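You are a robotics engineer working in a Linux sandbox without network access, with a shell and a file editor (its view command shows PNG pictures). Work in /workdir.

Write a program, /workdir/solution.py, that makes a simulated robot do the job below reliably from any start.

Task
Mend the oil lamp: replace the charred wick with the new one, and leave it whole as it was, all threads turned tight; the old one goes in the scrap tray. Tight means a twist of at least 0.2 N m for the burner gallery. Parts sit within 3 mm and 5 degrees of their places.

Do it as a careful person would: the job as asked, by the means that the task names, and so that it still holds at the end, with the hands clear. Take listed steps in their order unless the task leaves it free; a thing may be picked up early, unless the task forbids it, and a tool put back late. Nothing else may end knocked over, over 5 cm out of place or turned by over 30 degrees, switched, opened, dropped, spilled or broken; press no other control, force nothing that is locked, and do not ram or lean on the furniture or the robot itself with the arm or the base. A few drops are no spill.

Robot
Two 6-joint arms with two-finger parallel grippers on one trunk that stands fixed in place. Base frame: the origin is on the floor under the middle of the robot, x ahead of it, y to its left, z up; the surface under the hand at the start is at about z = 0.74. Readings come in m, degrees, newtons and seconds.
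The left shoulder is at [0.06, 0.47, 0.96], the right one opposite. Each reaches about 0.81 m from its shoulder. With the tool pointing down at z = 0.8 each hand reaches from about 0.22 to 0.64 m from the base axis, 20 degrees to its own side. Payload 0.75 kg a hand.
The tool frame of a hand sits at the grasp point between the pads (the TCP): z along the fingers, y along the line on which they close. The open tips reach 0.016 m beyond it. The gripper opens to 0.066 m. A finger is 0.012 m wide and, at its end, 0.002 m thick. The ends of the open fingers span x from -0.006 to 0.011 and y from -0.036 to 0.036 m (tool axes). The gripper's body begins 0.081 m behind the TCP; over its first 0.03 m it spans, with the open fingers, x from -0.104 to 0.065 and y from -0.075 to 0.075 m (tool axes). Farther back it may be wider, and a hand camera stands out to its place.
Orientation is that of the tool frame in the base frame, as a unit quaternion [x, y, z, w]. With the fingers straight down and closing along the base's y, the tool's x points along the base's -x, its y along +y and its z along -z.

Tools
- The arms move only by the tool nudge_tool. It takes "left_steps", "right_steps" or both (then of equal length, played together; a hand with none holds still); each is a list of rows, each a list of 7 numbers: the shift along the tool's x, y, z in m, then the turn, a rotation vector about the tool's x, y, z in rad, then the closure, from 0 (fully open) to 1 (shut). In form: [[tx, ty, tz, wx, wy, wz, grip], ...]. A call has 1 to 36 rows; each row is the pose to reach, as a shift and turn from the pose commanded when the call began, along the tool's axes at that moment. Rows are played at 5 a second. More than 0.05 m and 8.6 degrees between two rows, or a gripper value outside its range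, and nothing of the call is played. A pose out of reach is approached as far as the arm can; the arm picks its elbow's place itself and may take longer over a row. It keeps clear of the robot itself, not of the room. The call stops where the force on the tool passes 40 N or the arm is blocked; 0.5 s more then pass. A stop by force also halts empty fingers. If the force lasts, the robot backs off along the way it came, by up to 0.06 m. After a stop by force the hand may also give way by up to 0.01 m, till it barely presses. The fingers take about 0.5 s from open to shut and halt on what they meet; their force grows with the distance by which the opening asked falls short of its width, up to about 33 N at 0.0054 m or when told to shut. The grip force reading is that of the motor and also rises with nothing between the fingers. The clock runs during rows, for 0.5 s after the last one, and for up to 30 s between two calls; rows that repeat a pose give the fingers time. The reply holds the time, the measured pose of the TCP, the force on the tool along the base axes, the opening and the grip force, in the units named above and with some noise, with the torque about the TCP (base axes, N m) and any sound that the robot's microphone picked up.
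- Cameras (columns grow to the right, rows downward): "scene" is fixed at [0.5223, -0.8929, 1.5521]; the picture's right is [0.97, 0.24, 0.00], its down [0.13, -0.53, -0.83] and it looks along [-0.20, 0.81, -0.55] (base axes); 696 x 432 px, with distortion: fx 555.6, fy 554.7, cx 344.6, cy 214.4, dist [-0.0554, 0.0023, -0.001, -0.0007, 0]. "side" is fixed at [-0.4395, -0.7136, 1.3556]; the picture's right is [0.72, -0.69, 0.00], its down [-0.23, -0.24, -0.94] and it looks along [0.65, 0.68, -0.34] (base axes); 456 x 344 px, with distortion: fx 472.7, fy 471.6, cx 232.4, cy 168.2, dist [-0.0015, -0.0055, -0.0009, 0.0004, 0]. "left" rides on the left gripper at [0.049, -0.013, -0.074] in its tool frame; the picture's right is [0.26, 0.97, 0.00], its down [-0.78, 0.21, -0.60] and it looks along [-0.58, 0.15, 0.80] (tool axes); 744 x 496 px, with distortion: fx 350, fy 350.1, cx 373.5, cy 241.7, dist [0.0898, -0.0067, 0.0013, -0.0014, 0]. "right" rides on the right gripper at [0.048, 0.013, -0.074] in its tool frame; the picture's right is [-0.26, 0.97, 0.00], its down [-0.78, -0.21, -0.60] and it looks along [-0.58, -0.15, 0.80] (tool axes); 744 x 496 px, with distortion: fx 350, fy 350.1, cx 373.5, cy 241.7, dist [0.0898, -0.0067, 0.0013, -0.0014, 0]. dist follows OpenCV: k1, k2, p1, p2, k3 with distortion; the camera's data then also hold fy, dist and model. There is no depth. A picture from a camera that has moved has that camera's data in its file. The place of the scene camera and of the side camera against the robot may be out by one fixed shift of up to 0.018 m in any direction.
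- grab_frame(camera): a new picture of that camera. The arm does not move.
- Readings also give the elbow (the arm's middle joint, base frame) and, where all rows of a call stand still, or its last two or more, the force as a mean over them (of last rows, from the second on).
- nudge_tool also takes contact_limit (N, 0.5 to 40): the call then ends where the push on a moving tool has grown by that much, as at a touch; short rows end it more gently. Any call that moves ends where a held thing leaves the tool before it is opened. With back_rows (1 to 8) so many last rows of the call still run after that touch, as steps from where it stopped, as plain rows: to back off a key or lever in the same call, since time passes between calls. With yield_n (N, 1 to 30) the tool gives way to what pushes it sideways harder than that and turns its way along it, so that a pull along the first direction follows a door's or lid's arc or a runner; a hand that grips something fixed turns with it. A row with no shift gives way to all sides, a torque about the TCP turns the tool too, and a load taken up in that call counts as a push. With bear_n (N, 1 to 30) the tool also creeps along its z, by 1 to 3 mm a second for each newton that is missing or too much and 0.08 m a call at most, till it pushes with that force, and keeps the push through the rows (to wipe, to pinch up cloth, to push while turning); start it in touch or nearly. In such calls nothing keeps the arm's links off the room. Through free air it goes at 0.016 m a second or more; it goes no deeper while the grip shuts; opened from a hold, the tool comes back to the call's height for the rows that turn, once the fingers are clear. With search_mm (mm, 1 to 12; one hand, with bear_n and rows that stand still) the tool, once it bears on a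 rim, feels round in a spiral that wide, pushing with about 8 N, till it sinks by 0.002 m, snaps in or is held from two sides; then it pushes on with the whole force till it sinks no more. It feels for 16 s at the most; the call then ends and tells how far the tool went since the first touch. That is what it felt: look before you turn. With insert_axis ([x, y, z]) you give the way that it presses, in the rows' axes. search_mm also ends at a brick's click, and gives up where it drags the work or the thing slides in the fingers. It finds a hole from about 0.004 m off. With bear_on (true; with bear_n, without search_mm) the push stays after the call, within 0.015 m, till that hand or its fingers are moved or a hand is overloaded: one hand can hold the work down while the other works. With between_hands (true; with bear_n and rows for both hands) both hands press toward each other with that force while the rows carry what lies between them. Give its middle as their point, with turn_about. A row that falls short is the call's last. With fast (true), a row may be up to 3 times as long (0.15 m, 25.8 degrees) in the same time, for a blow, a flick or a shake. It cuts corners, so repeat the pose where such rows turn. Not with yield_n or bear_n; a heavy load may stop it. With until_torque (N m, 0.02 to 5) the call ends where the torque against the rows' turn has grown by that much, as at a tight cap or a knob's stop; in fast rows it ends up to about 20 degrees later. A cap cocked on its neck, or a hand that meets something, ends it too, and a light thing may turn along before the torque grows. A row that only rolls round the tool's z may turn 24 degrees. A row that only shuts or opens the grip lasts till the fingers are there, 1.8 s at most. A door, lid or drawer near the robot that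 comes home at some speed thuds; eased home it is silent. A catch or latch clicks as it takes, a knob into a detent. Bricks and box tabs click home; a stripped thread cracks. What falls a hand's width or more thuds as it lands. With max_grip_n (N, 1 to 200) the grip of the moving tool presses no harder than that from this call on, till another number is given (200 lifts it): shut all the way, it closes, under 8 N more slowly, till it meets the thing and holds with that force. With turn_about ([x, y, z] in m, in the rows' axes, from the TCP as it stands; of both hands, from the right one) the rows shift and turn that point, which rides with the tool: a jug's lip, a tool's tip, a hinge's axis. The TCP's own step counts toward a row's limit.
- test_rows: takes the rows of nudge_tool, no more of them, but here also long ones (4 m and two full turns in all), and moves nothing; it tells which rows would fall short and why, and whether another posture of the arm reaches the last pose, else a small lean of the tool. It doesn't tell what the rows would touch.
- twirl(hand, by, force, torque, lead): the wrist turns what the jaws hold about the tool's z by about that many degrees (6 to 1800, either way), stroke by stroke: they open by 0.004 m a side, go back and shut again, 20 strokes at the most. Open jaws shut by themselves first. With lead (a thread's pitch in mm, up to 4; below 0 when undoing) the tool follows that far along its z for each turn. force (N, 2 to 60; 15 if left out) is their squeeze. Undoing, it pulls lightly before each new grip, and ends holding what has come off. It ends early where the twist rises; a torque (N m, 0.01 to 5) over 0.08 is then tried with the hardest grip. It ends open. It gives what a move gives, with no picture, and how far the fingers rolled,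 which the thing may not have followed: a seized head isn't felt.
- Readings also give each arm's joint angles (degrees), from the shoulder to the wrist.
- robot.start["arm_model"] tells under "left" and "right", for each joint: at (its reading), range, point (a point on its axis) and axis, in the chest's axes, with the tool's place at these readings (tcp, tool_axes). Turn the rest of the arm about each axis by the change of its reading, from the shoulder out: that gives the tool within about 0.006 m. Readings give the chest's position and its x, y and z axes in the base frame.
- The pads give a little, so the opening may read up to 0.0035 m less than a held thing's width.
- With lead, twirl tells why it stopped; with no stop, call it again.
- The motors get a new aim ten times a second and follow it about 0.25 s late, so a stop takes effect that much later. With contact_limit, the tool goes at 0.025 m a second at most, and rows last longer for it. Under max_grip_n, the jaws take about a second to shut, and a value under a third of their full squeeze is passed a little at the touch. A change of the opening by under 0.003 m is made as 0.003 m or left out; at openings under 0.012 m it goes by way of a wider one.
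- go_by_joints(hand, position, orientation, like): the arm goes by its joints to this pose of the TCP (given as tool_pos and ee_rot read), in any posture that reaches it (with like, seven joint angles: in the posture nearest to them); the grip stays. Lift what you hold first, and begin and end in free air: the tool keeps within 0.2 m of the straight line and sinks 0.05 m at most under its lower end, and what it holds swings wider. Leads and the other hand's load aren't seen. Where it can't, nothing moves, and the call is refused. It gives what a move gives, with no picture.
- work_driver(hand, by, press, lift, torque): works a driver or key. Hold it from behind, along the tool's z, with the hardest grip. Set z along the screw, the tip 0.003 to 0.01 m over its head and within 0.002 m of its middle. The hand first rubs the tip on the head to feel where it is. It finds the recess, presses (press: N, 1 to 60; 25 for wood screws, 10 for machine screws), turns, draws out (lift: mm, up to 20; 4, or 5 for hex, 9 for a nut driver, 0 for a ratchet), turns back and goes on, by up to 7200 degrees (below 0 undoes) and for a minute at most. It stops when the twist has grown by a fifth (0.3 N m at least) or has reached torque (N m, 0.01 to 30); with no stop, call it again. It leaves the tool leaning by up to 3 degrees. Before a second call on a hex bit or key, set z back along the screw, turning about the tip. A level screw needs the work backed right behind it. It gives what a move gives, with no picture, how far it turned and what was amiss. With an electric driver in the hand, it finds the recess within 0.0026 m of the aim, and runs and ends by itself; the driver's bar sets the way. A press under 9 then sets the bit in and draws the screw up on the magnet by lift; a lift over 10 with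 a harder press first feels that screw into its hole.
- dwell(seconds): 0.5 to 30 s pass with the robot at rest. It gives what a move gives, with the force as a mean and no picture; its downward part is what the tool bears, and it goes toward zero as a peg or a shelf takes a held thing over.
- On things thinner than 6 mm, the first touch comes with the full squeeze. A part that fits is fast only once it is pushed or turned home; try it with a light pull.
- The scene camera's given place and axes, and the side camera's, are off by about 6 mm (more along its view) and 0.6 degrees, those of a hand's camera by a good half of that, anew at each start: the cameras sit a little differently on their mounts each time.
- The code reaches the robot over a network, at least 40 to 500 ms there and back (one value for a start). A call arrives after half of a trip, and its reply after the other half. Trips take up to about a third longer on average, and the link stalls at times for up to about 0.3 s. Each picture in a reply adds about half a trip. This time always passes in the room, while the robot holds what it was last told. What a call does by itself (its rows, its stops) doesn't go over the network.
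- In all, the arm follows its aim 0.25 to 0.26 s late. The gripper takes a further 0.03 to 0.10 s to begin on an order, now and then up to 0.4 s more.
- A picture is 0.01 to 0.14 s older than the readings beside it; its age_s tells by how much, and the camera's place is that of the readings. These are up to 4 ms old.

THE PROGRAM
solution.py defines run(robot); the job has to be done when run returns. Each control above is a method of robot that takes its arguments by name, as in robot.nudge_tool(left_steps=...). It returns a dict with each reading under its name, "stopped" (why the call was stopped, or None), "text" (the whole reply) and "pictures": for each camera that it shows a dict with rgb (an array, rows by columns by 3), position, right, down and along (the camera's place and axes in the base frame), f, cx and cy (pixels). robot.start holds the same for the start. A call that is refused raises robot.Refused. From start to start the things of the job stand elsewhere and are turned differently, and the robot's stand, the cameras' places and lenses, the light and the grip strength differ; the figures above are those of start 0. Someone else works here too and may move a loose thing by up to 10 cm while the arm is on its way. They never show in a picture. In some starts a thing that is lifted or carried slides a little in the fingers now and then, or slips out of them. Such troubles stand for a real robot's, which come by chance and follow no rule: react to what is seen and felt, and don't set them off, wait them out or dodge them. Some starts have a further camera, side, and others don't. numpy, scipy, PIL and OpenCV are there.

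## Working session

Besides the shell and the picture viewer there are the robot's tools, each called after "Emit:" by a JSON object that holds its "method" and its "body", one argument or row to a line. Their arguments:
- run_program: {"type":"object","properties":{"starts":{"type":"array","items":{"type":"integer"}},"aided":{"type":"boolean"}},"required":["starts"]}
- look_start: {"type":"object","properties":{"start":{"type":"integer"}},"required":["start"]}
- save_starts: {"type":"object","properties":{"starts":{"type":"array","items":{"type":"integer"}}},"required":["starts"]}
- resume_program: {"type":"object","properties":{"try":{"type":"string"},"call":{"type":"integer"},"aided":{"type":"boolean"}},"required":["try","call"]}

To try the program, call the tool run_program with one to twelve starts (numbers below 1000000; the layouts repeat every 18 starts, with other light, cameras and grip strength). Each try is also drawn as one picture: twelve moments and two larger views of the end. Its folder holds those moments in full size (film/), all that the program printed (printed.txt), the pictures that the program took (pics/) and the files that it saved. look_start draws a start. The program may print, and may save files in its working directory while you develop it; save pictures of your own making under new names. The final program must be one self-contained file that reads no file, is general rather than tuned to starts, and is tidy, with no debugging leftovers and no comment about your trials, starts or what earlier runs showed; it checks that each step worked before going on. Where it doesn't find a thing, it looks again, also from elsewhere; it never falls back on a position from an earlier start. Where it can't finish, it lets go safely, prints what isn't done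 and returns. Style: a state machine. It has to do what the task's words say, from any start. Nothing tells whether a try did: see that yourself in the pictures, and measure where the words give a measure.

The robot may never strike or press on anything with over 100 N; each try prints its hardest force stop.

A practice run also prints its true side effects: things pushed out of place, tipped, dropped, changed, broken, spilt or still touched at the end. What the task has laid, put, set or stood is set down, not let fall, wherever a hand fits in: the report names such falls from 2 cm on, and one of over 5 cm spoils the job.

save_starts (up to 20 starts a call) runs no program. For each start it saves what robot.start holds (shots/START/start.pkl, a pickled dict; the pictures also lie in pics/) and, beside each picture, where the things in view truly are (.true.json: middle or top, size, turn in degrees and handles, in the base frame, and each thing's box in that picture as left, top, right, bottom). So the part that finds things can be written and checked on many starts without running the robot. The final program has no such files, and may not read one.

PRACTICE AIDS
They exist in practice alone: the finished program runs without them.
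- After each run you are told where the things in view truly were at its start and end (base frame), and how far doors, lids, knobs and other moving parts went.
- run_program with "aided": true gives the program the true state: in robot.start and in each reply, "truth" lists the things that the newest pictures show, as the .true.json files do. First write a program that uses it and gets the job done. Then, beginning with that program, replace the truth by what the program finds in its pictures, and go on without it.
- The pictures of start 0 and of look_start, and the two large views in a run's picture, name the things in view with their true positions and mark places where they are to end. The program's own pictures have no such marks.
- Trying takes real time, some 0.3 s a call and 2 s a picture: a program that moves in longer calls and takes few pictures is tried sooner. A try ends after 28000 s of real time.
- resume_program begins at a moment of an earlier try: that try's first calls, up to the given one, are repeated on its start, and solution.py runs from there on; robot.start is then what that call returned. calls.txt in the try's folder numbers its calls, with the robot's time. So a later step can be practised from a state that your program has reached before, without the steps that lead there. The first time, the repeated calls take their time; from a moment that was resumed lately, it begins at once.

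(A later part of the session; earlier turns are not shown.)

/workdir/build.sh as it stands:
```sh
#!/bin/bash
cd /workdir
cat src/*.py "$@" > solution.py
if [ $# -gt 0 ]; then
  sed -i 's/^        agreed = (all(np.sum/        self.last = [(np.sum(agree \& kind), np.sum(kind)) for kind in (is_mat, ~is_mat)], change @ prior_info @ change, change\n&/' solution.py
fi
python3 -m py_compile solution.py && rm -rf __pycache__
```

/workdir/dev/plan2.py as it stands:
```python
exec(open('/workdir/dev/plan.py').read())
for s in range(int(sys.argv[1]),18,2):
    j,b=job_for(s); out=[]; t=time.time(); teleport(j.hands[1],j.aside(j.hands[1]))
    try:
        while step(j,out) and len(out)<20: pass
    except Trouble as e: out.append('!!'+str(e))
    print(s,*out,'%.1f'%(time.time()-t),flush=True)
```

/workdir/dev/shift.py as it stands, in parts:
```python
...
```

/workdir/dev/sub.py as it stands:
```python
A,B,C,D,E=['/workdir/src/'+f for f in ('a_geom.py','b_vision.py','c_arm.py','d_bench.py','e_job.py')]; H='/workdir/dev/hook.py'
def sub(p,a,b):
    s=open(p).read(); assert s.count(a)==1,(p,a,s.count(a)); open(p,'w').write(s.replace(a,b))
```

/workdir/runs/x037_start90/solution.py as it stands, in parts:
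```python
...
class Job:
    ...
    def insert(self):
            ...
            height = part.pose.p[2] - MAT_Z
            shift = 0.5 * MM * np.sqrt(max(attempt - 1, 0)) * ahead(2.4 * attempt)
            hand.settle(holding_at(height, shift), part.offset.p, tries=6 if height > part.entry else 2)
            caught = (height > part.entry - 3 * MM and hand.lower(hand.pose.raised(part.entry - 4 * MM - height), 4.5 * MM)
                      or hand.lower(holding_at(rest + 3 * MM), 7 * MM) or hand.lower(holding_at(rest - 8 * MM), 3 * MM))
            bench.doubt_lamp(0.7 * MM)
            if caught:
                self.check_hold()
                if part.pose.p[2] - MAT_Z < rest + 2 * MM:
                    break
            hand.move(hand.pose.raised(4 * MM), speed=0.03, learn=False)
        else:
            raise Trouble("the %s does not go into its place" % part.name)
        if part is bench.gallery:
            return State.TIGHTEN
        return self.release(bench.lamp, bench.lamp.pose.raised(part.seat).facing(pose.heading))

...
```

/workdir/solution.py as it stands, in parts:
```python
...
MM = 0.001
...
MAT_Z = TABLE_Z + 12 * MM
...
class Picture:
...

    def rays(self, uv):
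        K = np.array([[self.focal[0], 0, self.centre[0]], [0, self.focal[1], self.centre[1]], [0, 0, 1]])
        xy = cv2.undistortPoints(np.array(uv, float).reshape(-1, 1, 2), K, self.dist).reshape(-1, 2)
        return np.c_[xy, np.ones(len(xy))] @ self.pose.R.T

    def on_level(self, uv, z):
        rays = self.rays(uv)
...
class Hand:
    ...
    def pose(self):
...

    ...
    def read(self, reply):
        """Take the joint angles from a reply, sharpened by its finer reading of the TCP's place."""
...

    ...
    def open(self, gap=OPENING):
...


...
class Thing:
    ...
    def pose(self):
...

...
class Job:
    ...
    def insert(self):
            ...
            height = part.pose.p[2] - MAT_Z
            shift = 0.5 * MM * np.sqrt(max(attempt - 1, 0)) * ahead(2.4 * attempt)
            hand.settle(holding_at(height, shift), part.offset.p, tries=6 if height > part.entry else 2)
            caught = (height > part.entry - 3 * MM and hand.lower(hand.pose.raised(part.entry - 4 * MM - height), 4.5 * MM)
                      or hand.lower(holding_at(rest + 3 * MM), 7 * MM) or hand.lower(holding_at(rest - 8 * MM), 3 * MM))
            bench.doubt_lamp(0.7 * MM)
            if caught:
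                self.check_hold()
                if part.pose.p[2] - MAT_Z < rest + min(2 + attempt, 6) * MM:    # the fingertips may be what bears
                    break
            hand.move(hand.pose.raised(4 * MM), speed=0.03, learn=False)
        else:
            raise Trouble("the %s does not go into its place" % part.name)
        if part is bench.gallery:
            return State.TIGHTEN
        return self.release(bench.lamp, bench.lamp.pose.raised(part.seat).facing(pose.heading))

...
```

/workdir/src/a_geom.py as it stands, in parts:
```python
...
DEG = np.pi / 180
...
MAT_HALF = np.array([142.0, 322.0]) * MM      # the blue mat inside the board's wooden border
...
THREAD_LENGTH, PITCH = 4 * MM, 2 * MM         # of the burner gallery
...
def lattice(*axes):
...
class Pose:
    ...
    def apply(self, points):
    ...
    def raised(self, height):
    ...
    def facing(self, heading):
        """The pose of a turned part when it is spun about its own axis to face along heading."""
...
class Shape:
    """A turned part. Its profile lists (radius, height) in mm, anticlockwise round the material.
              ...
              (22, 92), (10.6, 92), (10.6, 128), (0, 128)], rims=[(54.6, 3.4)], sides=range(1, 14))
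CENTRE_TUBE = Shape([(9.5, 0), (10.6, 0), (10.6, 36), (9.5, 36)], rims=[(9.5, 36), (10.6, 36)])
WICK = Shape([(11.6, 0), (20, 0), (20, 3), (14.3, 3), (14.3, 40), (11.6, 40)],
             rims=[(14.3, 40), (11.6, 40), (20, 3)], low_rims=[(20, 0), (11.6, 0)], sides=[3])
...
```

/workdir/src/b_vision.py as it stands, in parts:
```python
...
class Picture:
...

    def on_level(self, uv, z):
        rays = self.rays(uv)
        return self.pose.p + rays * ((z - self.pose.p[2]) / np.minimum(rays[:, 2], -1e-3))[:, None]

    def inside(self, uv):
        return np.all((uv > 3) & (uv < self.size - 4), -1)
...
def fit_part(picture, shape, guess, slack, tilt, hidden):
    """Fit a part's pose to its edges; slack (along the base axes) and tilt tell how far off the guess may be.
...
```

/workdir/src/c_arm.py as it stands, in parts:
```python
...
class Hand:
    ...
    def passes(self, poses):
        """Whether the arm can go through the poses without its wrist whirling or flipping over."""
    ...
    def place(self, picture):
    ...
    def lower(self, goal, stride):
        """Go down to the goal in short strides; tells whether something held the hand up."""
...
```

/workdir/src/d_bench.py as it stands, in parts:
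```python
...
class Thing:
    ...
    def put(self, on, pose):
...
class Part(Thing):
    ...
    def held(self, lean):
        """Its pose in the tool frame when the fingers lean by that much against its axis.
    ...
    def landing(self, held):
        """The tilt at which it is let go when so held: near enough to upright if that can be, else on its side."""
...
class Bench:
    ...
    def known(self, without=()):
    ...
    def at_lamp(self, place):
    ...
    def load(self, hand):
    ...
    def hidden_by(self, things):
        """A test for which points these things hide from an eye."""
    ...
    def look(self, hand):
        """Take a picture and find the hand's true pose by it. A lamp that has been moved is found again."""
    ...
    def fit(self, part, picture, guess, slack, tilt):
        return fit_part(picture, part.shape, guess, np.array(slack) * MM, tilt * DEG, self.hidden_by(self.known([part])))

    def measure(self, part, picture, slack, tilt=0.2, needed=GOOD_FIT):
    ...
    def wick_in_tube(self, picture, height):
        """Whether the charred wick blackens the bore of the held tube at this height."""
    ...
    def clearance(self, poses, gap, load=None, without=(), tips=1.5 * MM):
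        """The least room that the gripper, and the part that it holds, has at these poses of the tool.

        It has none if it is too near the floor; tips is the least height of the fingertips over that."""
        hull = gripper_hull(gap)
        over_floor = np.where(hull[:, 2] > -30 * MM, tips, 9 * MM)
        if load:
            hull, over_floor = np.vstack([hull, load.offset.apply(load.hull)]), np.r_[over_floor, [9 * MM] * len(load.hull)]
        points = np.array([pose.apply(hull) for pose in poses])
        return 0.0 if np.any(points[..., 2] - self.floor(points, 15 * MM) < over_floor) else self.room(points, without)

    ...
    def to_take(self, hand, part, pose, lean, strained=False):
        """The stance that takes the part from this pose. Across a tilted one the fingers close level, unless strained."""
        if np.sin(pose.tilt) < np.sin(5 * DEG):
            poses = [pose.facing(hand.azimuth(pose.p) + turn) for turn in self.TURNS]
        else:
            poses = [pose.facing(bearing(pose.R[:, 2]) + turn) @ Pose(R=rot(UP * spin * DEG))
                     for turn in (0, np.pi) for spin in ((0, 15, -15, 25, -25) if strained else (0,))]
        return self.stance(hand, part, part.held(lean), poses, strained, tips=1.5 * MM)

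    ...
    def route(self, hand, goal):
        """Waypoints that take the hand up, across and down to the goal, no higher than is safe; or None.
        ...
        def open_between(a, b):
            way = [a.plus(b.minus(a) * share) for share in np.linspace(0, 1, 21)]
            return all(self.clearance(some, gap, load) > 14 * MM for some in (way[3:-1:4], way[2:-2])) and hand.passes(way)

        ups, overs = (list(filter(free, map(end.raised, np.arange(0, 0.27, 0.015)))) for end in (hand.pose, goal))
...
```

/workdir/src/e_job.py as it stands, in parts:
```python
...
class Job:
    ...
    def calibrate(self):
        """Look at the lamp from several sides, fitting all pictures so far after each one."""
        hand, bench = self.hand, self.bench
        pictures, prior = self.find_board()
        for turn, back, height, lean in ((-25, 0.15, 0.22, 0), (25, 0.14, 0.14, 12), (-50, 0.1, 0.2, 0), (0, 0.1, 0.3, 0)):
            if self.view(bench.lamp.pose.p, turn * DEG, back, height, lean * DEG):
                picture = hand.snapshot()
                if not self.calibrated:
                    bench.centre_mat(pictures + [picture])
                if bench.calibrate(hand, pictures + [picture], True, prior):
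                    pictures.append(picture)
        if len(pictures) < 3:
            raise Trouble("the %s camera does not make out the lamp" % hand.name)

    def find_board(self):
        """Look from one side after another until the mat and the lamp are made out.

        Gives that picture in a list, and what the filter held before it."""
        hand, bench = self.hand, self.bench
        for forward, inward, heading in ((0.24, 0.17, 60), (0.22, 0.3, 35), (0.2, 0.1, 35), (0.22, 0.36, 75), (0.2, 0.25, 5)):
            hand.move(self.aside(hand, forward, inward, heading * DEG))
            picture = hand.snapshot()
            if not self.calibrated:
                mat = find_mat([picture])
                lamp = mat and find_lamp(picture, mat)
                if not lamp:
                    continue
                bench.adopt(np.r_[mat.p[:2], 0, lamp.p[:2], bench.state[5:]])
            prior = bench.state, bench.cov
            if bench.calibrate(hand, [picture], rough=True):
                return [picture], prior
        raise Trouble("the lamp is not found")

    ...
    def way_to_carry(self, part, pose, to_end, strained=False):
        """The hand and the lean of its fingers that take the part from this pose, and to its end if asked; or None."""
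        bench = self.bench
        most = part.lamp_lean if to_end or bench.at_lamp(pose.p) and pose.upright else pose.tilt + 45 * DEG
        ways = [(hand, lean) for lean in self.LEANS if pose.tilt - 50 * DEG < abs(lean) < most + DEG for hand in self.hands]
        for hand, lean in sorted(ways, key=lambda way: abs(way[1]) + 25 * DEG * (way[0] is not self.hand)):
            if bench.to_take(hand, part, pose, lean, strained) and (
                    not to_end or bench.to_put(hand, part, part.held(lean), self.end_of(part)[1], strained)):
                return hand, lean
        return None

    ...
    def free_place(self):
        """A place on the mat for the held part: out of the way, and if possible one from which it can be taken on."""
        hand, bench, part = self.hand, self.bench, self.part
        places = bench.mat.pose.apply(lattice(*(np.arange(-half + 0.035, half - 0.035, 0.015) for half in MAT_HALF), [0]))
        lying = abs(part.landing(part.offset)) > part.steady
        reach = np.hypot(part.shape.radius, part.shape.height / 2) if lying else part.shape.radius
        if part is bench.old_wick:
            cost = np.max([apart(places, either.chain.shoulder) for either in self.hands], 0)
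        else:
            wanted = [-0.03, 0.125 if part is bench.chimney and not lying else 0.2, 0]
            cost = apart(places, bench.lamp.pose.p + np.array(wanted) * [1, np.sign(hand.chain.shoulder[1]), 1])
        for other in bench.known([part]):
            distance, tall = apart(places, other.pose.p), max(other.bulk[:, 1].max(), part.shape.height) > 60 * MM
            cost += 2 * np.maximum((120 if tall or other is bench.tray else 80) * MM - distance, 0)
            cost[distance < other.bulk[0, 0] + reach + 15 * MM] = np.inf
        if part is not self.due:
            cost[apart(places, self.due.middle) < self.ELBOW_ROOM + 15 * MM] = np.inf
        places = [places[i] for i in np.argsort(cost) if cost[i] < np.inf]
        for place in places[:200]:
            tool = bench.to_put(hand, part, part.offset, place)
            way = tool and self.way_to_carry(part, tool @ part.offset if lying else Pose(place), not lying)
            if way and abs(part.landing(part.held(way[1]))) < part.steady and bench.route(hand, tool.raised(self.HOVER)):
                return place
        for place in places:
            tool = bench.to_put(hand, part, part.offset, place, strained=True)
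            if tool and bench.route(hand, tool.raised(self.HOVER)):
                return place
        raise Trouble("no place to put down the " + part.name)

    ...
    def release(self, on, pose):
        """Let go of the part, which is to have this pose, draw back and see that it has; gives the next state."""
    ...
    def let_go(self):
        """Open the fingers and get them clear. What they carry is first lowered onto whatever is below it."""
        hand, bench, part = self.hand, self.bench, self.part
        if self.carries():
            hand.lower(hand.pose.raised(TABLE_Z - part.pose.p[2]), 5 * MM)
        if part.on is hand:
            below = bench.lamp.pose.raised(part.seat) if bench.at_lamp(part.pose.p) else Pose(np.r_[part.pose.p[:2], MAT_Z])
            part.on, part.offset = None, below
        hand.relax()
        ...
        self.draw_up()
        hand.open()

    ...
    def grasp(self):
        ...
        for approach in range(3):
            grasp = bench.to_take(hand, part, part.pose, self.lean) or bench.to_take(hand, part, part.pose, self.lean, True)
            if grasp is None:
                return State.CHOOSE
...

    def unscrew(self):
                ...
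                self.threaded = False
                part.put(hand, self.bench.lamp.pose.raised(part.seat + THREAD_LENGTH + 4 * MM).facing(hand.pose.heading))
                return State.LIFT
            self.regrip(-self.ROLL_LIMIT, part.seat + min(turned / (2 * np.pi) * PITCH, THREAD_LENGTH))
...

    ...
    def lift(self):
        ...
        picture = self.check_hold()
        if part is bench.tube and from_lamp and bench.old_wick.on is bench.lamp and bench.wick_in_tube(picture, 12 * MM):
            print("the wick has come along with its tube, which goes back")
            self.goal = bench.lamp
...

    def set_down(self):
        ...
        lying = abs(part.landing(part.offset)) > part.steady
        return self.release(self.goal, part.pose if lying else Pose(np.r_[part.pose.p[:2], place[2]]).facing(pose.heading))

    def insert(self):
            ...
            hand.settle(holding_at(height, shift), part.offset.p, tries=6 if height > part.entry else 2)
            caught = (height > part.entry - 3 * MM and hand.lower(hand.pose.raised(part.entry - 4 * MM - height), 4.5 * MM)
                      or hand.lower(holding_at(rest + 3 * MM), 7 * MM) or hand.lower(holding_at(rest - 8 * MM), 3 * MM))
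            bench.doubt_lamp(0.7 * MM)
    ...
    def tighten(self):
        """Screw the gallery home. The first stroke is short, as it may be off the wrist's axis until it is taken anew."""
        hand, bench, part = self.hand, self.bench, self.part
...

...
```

View /workdir/runs/039_start109/film.png

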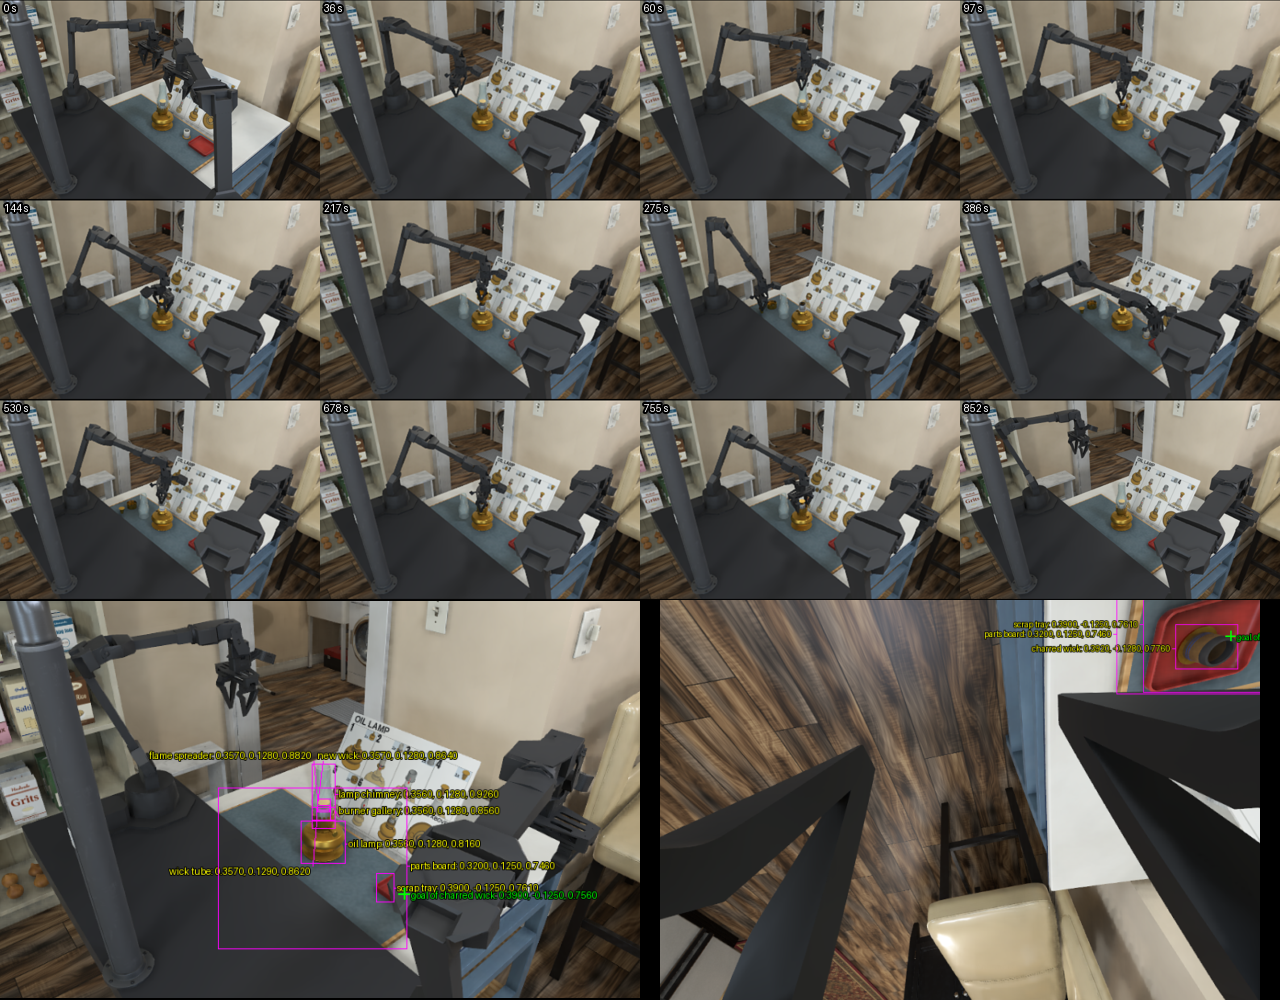

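```bash
cd /workdir
for r in 039_start109 039_start113; do echo "## $r"; grep -E " cal | == " runs/$r/log.txt | grep -B2 -A2 "cal BAD" | sed 's/  */ /g' | cut -c1-150; done; echo; python3 dev/shift.py 039 2>&1 | tail -14 | cut -c1-200
```

```text
## 039_start109
114 263 cal ok mat 59/61 lamp 110/110 sur 0 dlamp [-0.02 0.09] local [ 0.00 -0.01 -0.00] lamp-mat [39.92 1.39] n 1 err 
114 263 == set_down flame spreader left lean 0 -> mat
116 270 cal BAD mat 59/72 lamp 0/53 sur 1 dlamp [-0.00 0.12] local [-0.08 0.04 -0.11] lamp-mat [39.92 1.39] n 1 err 
116 270 cal BAD mat 59/72 lamp 0/53 sur 1 dlamp [-0.01 0.12] local [-0.08 0.04 -0.11] lamp-mat [39.92 1.39] n 1 err 
124 284 cal ok mat 83/92 lamp 0/8 sur 2 dlamp [0.03 0.04] local [-0.09 -0.09 -0.22] lamp-mat [39.94 1.41] n 1 err 
124 284 == choose left lean 0 -> mat
--
260 560 cal ok mat 82/91 lamp 0/9 sur 0 dlamp [0.01 0.03] local [0.03 0.05 0.09] lamp-mat [40.24 1.39] n 1 err 
265 571 == lift flame spreader left lean 0 -> lamp
267 573 cal BAD mat 58/77 lamp 0/62 sur 1 dlamp [ 0.02 -0.07] local [-0.04 -0.17 -0.21] lamp-mat [40.24 1.39] n 1 err 
267 573 cal BAD mat 58/77 lamp 0/62 sur 1 dlamp [ 0.02 -0.07] local [-0.04 -0.16 -0.21] lamp-mat [40.24 1.39] n 1 err 
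267 573 == insert flame spreader left lean 0 -> lamp
269 580 cal ok mat 58/59 lamp 99/109 sur 0 dlamp [-0.04 0.03] local [ 0.01 -0.00 0.04] lamp-mat [40.21 1.42] n 1 err 
## 039_start113
 92 220 cal ok mat 86/86 lamp 101/105 sur 0 dlamp [ 0.24 -0.46] local [0.02 0.03 0.02] lamp-mat [39.65 0.23] n 1 err 
 92 220 == set_down burner gallery left lean 0 -> mat
 94 228 cal BAD mat 76/90 lamp 0/41 sur 0 dlamp [ 0.01 -0.00] local [-0.01 0.03 0.00] lamp-mat [39.65 0.23] n 1 err 
 94 228 cal BAD mat 76/90 lamp 0/41 sur 0 dlamp [ 0.01 -0.00] local [-0.01 0.03 0.00] lamp-mat [39.65 0.23] n 1 err 
103 244 cal ok mat 88/88 lamp 0/18 sur 1 dlamp [0.01 0.06] local [-0.05 0.09 -0.03] lamp-mat [39.69 0.41] n 1 err 
103 244 == choose left lean 0 -> mat

039_start109 [-5. -1.] tigh.gall@334(-1,-2) tigh.gall@363(-1,-0)
039_start110 [-1. -3.] tigh.gall@349(-1,-2)
039_start111 [-4.  0.]
039_start112 [-2. -1.] unsc.gall@71(-1,0)
039_start113 [-2. -2.] tigh.gall@347(-1,-0)
039_start114 [-1. -0.]
039_start115 [-1. -3.] tigh.gall@330(-1,-3)
039_start116 [-2. -1.] unsc.gall@80(-1,0) tigh.gall@342(-2,-1)
039_start117 [ 1. -2.] inse.gall@327(1,2) tigh.gall@341(-1,-2)
039_start118 [-1. -2.] tigh.gall@344(-1,-2)
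039_start119 [-1.  0.] tigh.gall@349(-1,0)
039_start120 [-1. -1.]
```

```bash
cd /workdir && W=200 dev/lg 039_start117 0 999 | awk '/== insert flame/{f=1} /== choose/{f=0} f' | grep -v " cal " | cut -c1-190 | head -60
```

```text
267 465 == insert flame spreader left lean 0 -> lamp
268 471 go z 182.3 off [1.71 0.50 -1.71] 0.23 W [0.87 -0.59 1.63 0.06 0.06 0.00] gap 30.4 
269 471 fit flame spreader q 0.85 d [-0.17 -0.07 -0.06] axis [0.12 0.33] rel lamp [2.10 -1.73 145.04] in tool [2.31 -0.71 37.34] err [-0.90 -0.73 0.04] tilt 0
269 471 fit flame spreader q 0.86 d [-0.23 -0.12 -0.06] axis [0.25 0.43] rel lamp [2.04 -1.78 145.04] in tool [2.32 -0.79 37.34] err [-0.96 -0.78 0.04] tilt 0
270 473 go z 174.8 off [1.04 0.16 -1.12] 0.19 W [0.69 -0.61 1.65 0.08 0.04 -0.01] gap 30.4 
271 475 go z 170.3 off [0.52 -0.83 0.97] 0.27 W [1.73 -2.03 1.08 0.07 0.12 0.02] gap 30.4 
271 475 lower -> False
272 475 fit flame spreader q 0.87 d [-0.03 -0.00 -0.01] axis [0.21 0.26] rel lamp [0.31 -1.64 133.19] in tool [2.33 -0.73 37.35] err [-0.69 -0.64 0.19] tilt 0
272 475 fit flame spreader q 0.88 d [-0.04 -0.02 -0.02] axis [0.24 0.29] rel lamp [0.30 -1.65 133.18] in tool [2.33 -0.75 37.36] err [-0.70 -0.65 0.18] tilt 0
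273 476 go z 169.9 off [0.03 0.02 -0.65] 0.07 W [3.72 -4.69 -0.52 0.05 0.09 0.03] gap 30.4 
274 478 go z 167.1 off [-0.07 0.23 0.26] 0.11 W [0.13 -0.46 1.17 0.10 0.04 0.01] gap 30.4 
275 479 go z 164.6 off [0.09 -0.02 0.84] 0.13 W [0.22 -0.07 2.65 0.13 0.08 -0.04] gap 30.4 
276 480 go z 162.7 off [-0.34 0.09 1.99] 0.11 W [-1.70 1.50 10.80 0.11 0.16 -0.03] gap 30.4 
276 480 lower -> True
277 480 fit flame spreader q 0.93 d [-0.09 0.02 0.00] axis [0.47 0.28] rel lamp [0.17 -0.20 124.96] in tool [2.41 -0.79 37.35] err [-0.83 -0.20 0.96] tilt 0
277 480 fit flame spreader q 0.92 d [-0.22 0.10 0.09] axis [0.63 0.19] rel lamp [0.04 -0.12 125.04] in tool [2.55 -0.84 37.26] err [-0.96 -0.12 1.04] tilt 0
278 482 go z 166.4 off [0.64 -0.28 0.06] 0.06 W [-0.27 0.07 -2.77 -0.08 -0.06 -0.02] gap 30.4 
279 482 fit flame spreader q 0.91 d [0.01 -0.10 -0.10] axis [0.51 0.44] rel lamp [0.85 -1.32 129.05] in tool [2.33 -0.84 37.45] err [-1.15 -0.32 0.05] tilt 0
279 482 fit flame spreader q 0.93 d [-0.00 -0.17 -0.12] axis [0.56 0.56] rel lamp [0.84 -1.39 129.03] in tool [2.29 -0.90 37.47] err [-1.16 -0.39 0.03] tilt 0
280 484 go z 165.6 off [0.33 0.17 -0.92] 0.27 W [4.06 -4.52 -0.08 0.04 0.09 -0.01] gap 30.4 
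281 485 go z 165.9 off [0.04 0.32 -0.67] 0.10 W [3.12 -3.57 -1.02 -0.09 -0.03 0.01] gap 30.4 
282 487 go z 162.7 off [-0.97 -0.20 -0.66] 0.09 W [0.99 -0.88 1.66 0.05 0.08 -0.03] gap 30.4 
283 488 go z 160.9 off [-0.47 -0.23 0.07] 0.10 W [-4.28 4.63 0.21 0.01 0.01 0.02] gap 30.4 
283 488 lower -> False
284 490 go z 155.8 off [-1.38 -0.16 1.29] 0.23 W [-0.69 1.77 3.41 -0.12 -0.06 0.01] gap 30.4 
284 490 lower -> False
285 491 go z 155.8 off [-0.12 -0.02 2.47] 0.04 W [-0.98 2.07 5.81 0.04 0.05 0.03] gap 30.4 
286 493 go z 155.7 off [-0.20 -0.11 4.84] 0.12 W [-2.95 3.64 8.83 0.11 0.11 0.03] gap 30.4 
286 493 lower -> True
287 493 fit flame spreader q 0.92 d [-0.11 0.14 -0.01] axis [0.11 -0.03] rel lamp [-0.42 0.40 118.00] in tool [2.50 -0.83 37.46] err [-0.42 -0.60 0.00] tilt 1
287 493 fit flame spreader q 0.90 d [-0.38 0.53 0.25] axis [0.38 -0.64] rel lamp [-0.70 0.80 118.26] in tool [2.98 -0.78 37.20] err [-0.70 -0.20 0.26] tilt 1
288 494 go z 161.6 off [0.33 -0.41 2.11] 0.02 W [-0.41 0.61 -2.94 -0.05 -0.10 0.00] gap 30.4 
289 494 fit flame spreader q 0.93 d [-0.10 0.09 -0.03] axis [0.36 -0.19] rel lamp [0.23 -0.35 124.66] in tool [2.64 -0.85 37.49] err [-0.77 -0.35 0.66] tilt 1
289 494 fit flame spreader q 0.92 d [-0.35 0.38 0.18] axis [0.62 -0.62] rel lamp [-0.01 -0.06 124.87] in tool [3.02 -0.85 37.28] err [-1.01 -0.06 0.87] tilt 1
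290 496 go z 161.7 off [-0.40 0.06 3.34] 0.14 W [-0.13 0.00 1.98 0.13 0.14 0.05] gap 30.4 
291 498 go z 153.9 off [-0.12 -0.48 -0.67] 0.28 W [-0.15 0.60 2.44 0.08 0.08 0.03] gap 30.4 
291 498 lower -> False
292 499 go z 151.4 off [0.15 0.13 0.09] 0.15 W [-0.75 1.12 9.18 0.05 0.14 0.05] gap 30.4 
292 499 lower -> True
293 499 fit flame spreader q 0.87 d [-0.14 0.11 0.02] axis [0.24 -0.33] rel lamp [-0.11 -0.55 114.04] in tool [2.81 -0.89 37.46] err [-1.11 -0.55 0.04] tilt 1
293 499 fit flame spreader q 0.88 d [-0.39 0.38 0.23] axis [0.48 -0.73] rel lamp [-0.36 -0.28 114.26] in tool [3.18 -0.89 37.24] err [-1.36 -0.28 0.26] tilt 1
294 501 go z 152.3 off [-0.86 -0.53 0.72] 0.18 W [-2.00 3.00 -0.80 -0.03 -0.07 0.02] gap 30.4 
296 505 go z 177.3 off [0.83 -0.06 0.79] 0.19 W [-0.01 -0.19 -2.49 -0.05 -0.08 -0.02] gap 44.4 
298 506 fit flame spreader q 0.95 d [-0.39 0.10 0.18] axis [0.02 0.00] rel lamp [-0.39 0.10 114.18] err [-0.39 0.10 0.18] tilt 0
```

```bash
cd /workdir && cat > /tmp/e.py <<'E'
exec(open('/workdir/dev/sub.py').read())
sub(E,'''                if part.pose.p[2] - MAT_Z < rest + min(2 + attempt, 6) * MM:    # the fingertips may be what bears
''','''                if part.pose.p[2] - MAT_Z < rest + 2 * MM:
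''')
E
python3 /tmp/e.py && ./build.sh && cp -r src old/src_v10
python3 - <<'E'
import ast,re,collections
src=open('/workdir/solution.py').read(); tree=ast.parse(src)
words=collections.Counter(re.findall(r'[A-Za-z_]\w*',src))
names=set()
for n in ast.walk(tree):
    if isinstance(n,(ast.FunctionDef,ast.ClassDef)): names.add(n.name)
    elif isinstance(n,ast.Name) and isinstance(n.ctx,ast.Store): names.add(n.id)
    elif isinstance(n,ast.Attribute) and isinstance(n.ctx,ast.Store): names.add(n.attr)
    elif isinstance(n,ast.alias): names.add((n.asname or n.name).split('.')[0])
    elif isinstance(n,ast.arg): names.add(n.arg)
print('used once:',[n for n in names if words[n]<2])
for f in ast.walk(tree):
    if isinstance(f,ast.FunctionDef):
        loads={n.id for n in ast.walk(f) if isinstance(n,ast.Name) and isinstance(n.ctx,ast.Load)}
        st={n.id for n in ast.walk(f) if isinstance(n,ast.Name) and isinstance(n.ctx,ast.Store)}|{a.arg for a in f.args.args}
        u=st-loads-{'_','self'}
        if u: print('unused in',f.name,u)
print('lines',src.count('\n'),'longest',max(map(len,src.split('\n'))),'over 120:',sum(len(l)>120 for l in src.split('\n')))
E
grep -nE "open\(|truth|pickle|json|imwrite|self\.last|print\(" solution.py | cut -c1-150; grep -niE "trial|run 0|start [0-9]|earlier|debug|todo" solution.py; awk 'length>120{print FILENAME": "FNR": "length}' src/*.py
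```

```text
used once: ['__getitem__', 'CENTRE_TUBE', 'on_level', 'loosen', 'search', '__len__', 'insert', 'survey', '__matmul__', 'tighten', 'unscrew', 'choose']
lines 1920 longest 126 over 120: 16
935:    def open(self, gap=OPENING):
1415:            print("%s: %s" % (step.__name__, trouble))
1601:            print("the %s is hard to make out in the fingers" % self.part.name)
1624:        hand.open(max(hand.gap + 14 * MM, part.opening(hand.pose.inv() @ pose) - 4 * MM))
1627:        hand.open()
1640:        hand.open(max(hand.gap, part.width + 14 * MM))
1642:        hand.open()
1648:        hand.open()
1728:        hand.open()
1745:        hand.open(part.opening(part.held(self.lean)))
1798:            hand.open(hand.gap + 14 * MM)
1806:            print("the wick has come along with its tube, which goes back")
1888:        hand.open()
1916:            print("not done: the %s is not %s" % (part.name, "tight" if loose else "in its place"))
src/d_bench.py: 211: 121
src/d_bench.py: 324: 124
src/d_bench.py: 367: 122
src/d_bench.py: 410: 123
src/e_job.py: 110: 123
src/e_job.py: 125: 126
src/e_job.py: 180: 124
src/e_job.py: 201: 122
src/e_job.py: 219: 121
src/e_job.py: 277: 124
src/e_job.py: 374: 124
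src/e_job.py: 412: 121
src/e_job.py: 445: 121
src/e_job.py: 469: 123
src/e_job.py: 494: 123
src/e_job.py: 509: 122
```

```bash
cd /workdir && cat > /tmp/e.py <<'E'
exec(open('/workdir/dev/sub.py').read())
sub(A,'''CENTRE_TUBE = Shape([(9.5, 0), (10.6, 0), (10.6, 36), (9.5, 36)], rims=[(9.5, 36), (10.6, 36)])
''','')
sub(B,'''    def on_level(self, uv, z):
        rays = self.rays(uv)
        return self.pose.p + rays * ((z - self.pose.p[2]) / np.minimum(rays[:, 2], -1e-3))[:, None]

''','')
sub(D,'''        return fit_part(picture, part.shape, guess, np.array(slack) * MM, tilt * DEG, self.hidden_by(self.known([part])))
''','''        hidden = self.hidden_by(self.known([part]))
        return fit_part(picture, part.shape, guess, np.array(slack) * MM, tilt * DEG, hidden)
''')
sub(D,'''            hull, over_floor = np.vstack([hull, load.offset.apply(load.hull)]), np.r_[over_floor, [9 * MM] * len(load.hull)]
''','''            hull = np.vstack([hull, load.offset.apply(load.hull)])
            over_floor = np.r_[over_floor, [9 * MM] * len(load.hull)]
''')
sub(D,'''        """The stance that takes the part from this pose. Across a tilted one the fingers close level, unless strained."""''',
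'''        """The stance that takes the part from this pose. On a tilted one the fingers close level, unless strained."""''')
sub(D,'''            return all(self.clearance(some, gap, load) > 14 * MM for some in (way[3:-1:4], way[2:-2])) and hand.passes(way)
''','''            return (all(self.clearance(some, gap, load) > 14 * MM for some in (way[3:-1:4], way[2:-2]))
                    and hand.passes(way))
''')
sub(E,'''        for turn, back, height, lean in ((-25, 0.15, 0.22, 0), (25, 0.14, 0.14, 12), (-50, 0.1, 0.2, 0), (0, 0.1, 0.3, 0)):
''','''        views = (-25, 0.15, 0.22, 0), (25, 0.14, 0.14, 12), (-50, 0.1, 0.2, 0), (0, 0.1, 0.3, 0)
        for turn, back, height, lean in views:
''')
sub(E,'''        for forward, inward, heading in ((0.24, 0.17, 60), (0.22, 0.3, 35), (0.2, 0.1, 35), (0.22, 0.36, 75), (0.2, 0.25, 5)):
''','''        views = (0.24, 0.17, 60), (0.22, 0.3, 35), (0.2, 0.1, 35), (0.22, 0.36, 75), (0.2, 0.25, 5)
        for forward, inward, heading in views:
''')
sub(E,'''        ways = [(hand, lean) for lean in self.LEANS if pose.tilt - 50 * DEG < abs(lean) < most + DEG for hand in self.hands]
''','''        leans = [lean for lean in self.LEANS if pose.tilt - 50 * DEG < abs(lean) < most + DEG]
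        ways = [(hand, lean) for lean in leans for hand in self.hands]
''')
sub(E,'''        places = bench.mat.pose.apply(lattice(*(np.arange(-half + 0.035, half - 0.035, 0.015) for half in MAT_HALF), [0]))
''','''        spans = [np.arange(-half + 0.035, half - 0.035, 0.015) for half in MAT_HALF]
        places = bench.mat.pose.apply(lattice(*spans, [0]))
''')
sub(E,'''            if way and abs(part.landing(part.held(way[1]))) < part.steady and bench.route(hand, tool.raised(self.HOVER)):
''','''            stands = way and abs(part.landing(part.held(way[1]))) < part.steady
            if stands and bench.route(hand, tool.raised(self.HOVER)):
''')
sub(E,'''            below = bench.lamp.pose.raised(part.seat) if bench.at_lamp(part.pose.p) else Pose(np.r_[part.pose.p[:2], MAT_Z])
''','''            foot = part.pose.p
            below = bench.lamp.pose.raised(part.seat) if bench.at_lamp(foot) else Pose(np.r_[foot[:2], MAT_Z])
''')
sub(E,'''            grasp = bench.to_take(hand, part, part.pose, self.lean) or bench.to_take(hand, part, part.pose, self.lean, True)
''','''            grasp = (bench.to_take(hand, part, part.pose, self.lean)
                     or bench.to_take(hand, part, part.pose, self.lean, strained=True))
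''')
sub(E,'''                part.put(hand, self.bench.lamp.pose.raised(part.seat + THREAD_LENGTH + 4 * MM).facing(hand.pose.heading))
''','''                lifted = self.bench.lamp.pose.raised(part.seat + THREAD_LENGTH + 4 * MM)
                part.put(hand, lifted.facing(hand.pose.heading))
''')
sub(E,'''        if part is bench.tube and from_lamp and bench.old_wick.on is bench.lamp and bench.wick_in_tube(picture, 12 * MM):
''','''        off_wick = part is bench.tube and from_lamp and bench.old_wick.on is bench.lamp
        if off_wick and bench.wick_in_tube(picture, 12 * MM):
''')
sub(E,'''        return self.release(self.goal, part.pose if lying else Pose(np.r_[part.pose.p[:2], place[2]]).facing(pose.heading))
''','''        standing = Pose(np.r_[part.pose.p[:2], place[2]]).facing(pose.heading)
        return self.release(self.goal, part.pose if lying else standing)
''')
sub(E,'''            caught = (height > part.entry - 3 * MM and hand.lower(hand.pose.raised(part.entry - 4 * MM - height), 4.5 * MM)
                      or hand.lower''','''            entered = hand.pose.raised(part.entry - 4 * MM - height)
            caught = (height > part.entry - 3 * MM and hand.lower(entered, 4.5 * MM)
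                      or hand.lower''')
sub(E,'''        """Screw the gallery home. The first stroke is short, as it may be off the wrist's axis until it is taken anew."""''',
'''        """Screw the gallery home. The first stroke is short: it may be off the wrist's axis until it is taken anew."""''')
E
python3 /tmp/e.py; grep -n "\.rays(" src/*.py dev/hook.py; awk 'length>120{print FILENAME": "FNR": "length}' src/*.py
```

```text
(no output)
```

```bash
cd /workdir && cat > /tmp/e.py <<'E'
exec(open('/workdir/dev/sub.py').read())
sub(B,'''    def rays(self, uv):
        K = np.array([[self.focal[0], 0, self.centre[0]], [0, self.focal[1], self.centre[1]], [0, 0, 1]])
        xy = cv2.undistortPoints(np.array(uv, float).reshape(-1, 1, 2), K, self.dist).reshape(-1, 2)
        return np.c_[xy, np.ones(len(xy))] @ self.pose.R.T

''','')
E
python3 /tmp/e.py && ./build.sh && cat > dev/unused.py <<'E'
import ast,re,collections
src=open('/workdir/solution.py').read(); tree=ast.parse(src)
loads=collections.Counter(n.id if isinstance(n,ast.Name) else n.attr for n in ast.walk(tree) if isinstance(n,(ast.Name,ast.Attribute)) and isinstance(n.ctx,ast.Load))
names=set()
for n in ast.walk(tree):
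    if isinstance(n,(ast.FunctionDef,ast.ClassDef)): names.add(n.name)
    elif isinstance(n,ast.Name) and isinstance(n.ctx,ast.Store): names.add(n.id)
    elif isinstance(n,ast.Attribute) and isinstance(n.ctx,ast.Store): names.add(n.attr)
    elif isinstance(n,ast.alias): names.add((n.asname or n.name).split('.')[0])
print('never read:',sorted(n for n in names if not loads[n] and not n.startswith('_')))
print('lines',src.count('\n'),'longest',max(map(len,src.split('\n'))))
E
python3 dev/unused.py; diff <(cat old/src_v10/*.py) solution.py | grep -c '^[<>]'; grep -n "^# -----" -B3 solution.py | head -40; timeout 500 python3 dev/plan2.py 0 2>&1 | tail -20 | cut -c1-170
```

```text
never read: ['choose', 'insert', 'loosen', 'search', 'survey', 'tighten', 'unscrew']
lines 1924 longest 120
56
28-    """A step did not work."""
29-
30-
31:# ---------------------------------------------------------------- geometry
--
280-    carriages = lattice([-25, 0, 25], gap / 2 / MM + np.array([0, 17, 35]), [-52]) * MM
281-    return np.vstack(fingers + [carriages, carriages * [1, -1, 1], GRIPPER_BODY])
282-
283:# ---------------------------------------------------------------- pictures
--
638-    return None
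639-
640-
641:# ---------------------------------------------------------------- arms
--
927-        self.play([self.q_command] * 3)
928-
929-
930:# ---------------------------------------------------------------- the bench
--
1353-        return None
1354-
1355-
1356:# ---------------------------------------------------------------- the job
0 ch:l0[-27,118] ga:l0[-27,238] sp:l0[-102,208] tu:l0[48,208] wi:l28 wi:l0 tu:l0 sp:l0 ga:l0 ch:l0 4.8
2 ch:l0[-27,118] ga:l0[-27,238] sp:l0[-102,208] tu:l0[48,208] wi:l28 wi:l0 tu:l0 sp:l0 ga:l0 ch:l0 4.7
4 ch:l0[-27,118] ga:l0[-27,238] sp:l0[-102,208] tu:l0[48,208] wi:l28 wi:l0 tu:l0 sp:l0 ga:l0 ch:l0 5.6
6 ch:l20[-27,118] ga:l0[-27,238] sp:l0[-102,208] tu:l0[48,208] wi:r20 wi:r20 tu:l0 sp:l0 ga:l0 ch:l20 7.7
8 ch:l0[-27,118] ga:l0[-27,238] sp:l0[-102,208] tu:l0[48,208] wi:l28 wi:l0 tu:l0 sp:l0 ga:l0 ch:l0 4.8
10 ch:l0[-27,118] ga:l0[-27,238] sp:l0[-102,208] tu:l0[48,208] wi:l28 wi:l0 tu:l0 sp:l0 ga:l0 ch:l0 4.8
12 ch:l0[-27,118] ga:l0[-27,238] sp:l0[-102,208] tu:l0[48,208] wi:l28 wi:l0 tu:l0 sp:l0 ga:l0 ch:l0 4.9
14 ch:l0[-27,118] ga:l0[-27,238] sp:l0[-102,208] tu:l0[48,208] wi:l36 wi:l10 tu:l0 sp:l0 ga:l0 ch:l0 5.6
16 ch:l0[-27,118] ga:l0[-27,238] sp:l0[-102,208] tu:l0[48,208] wi:r28 wi:r28 tu:l0 sp:l0 ga:l0 ch:l0 7.1
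```

```bash
cd /workdir && sed -i '1i\\' src/b_vision.py && ./build.sh && sed -n 279,286p solution.py && rm -rf old/src_v11 && cp -r src old/src_v11 && cp solution.py old/solution_v11.py && md5sum solution.py
```

```text
               for i, j in ((1, 0), (3, 4))]
    carriages = lattice([-25, 0, 25], gap / 2 / MM + np.array([0, 17, 35]), [-52]) * MM
    return np.vstack(fingers + [carriages, carriages * [1, -1, 1], GRIPPER_BODY])


# ---------------------------------------------------------------- pictures

def sample(image, uv):
1bf6f158ff9f81cd3e5a342397d6e269  solution.py
```

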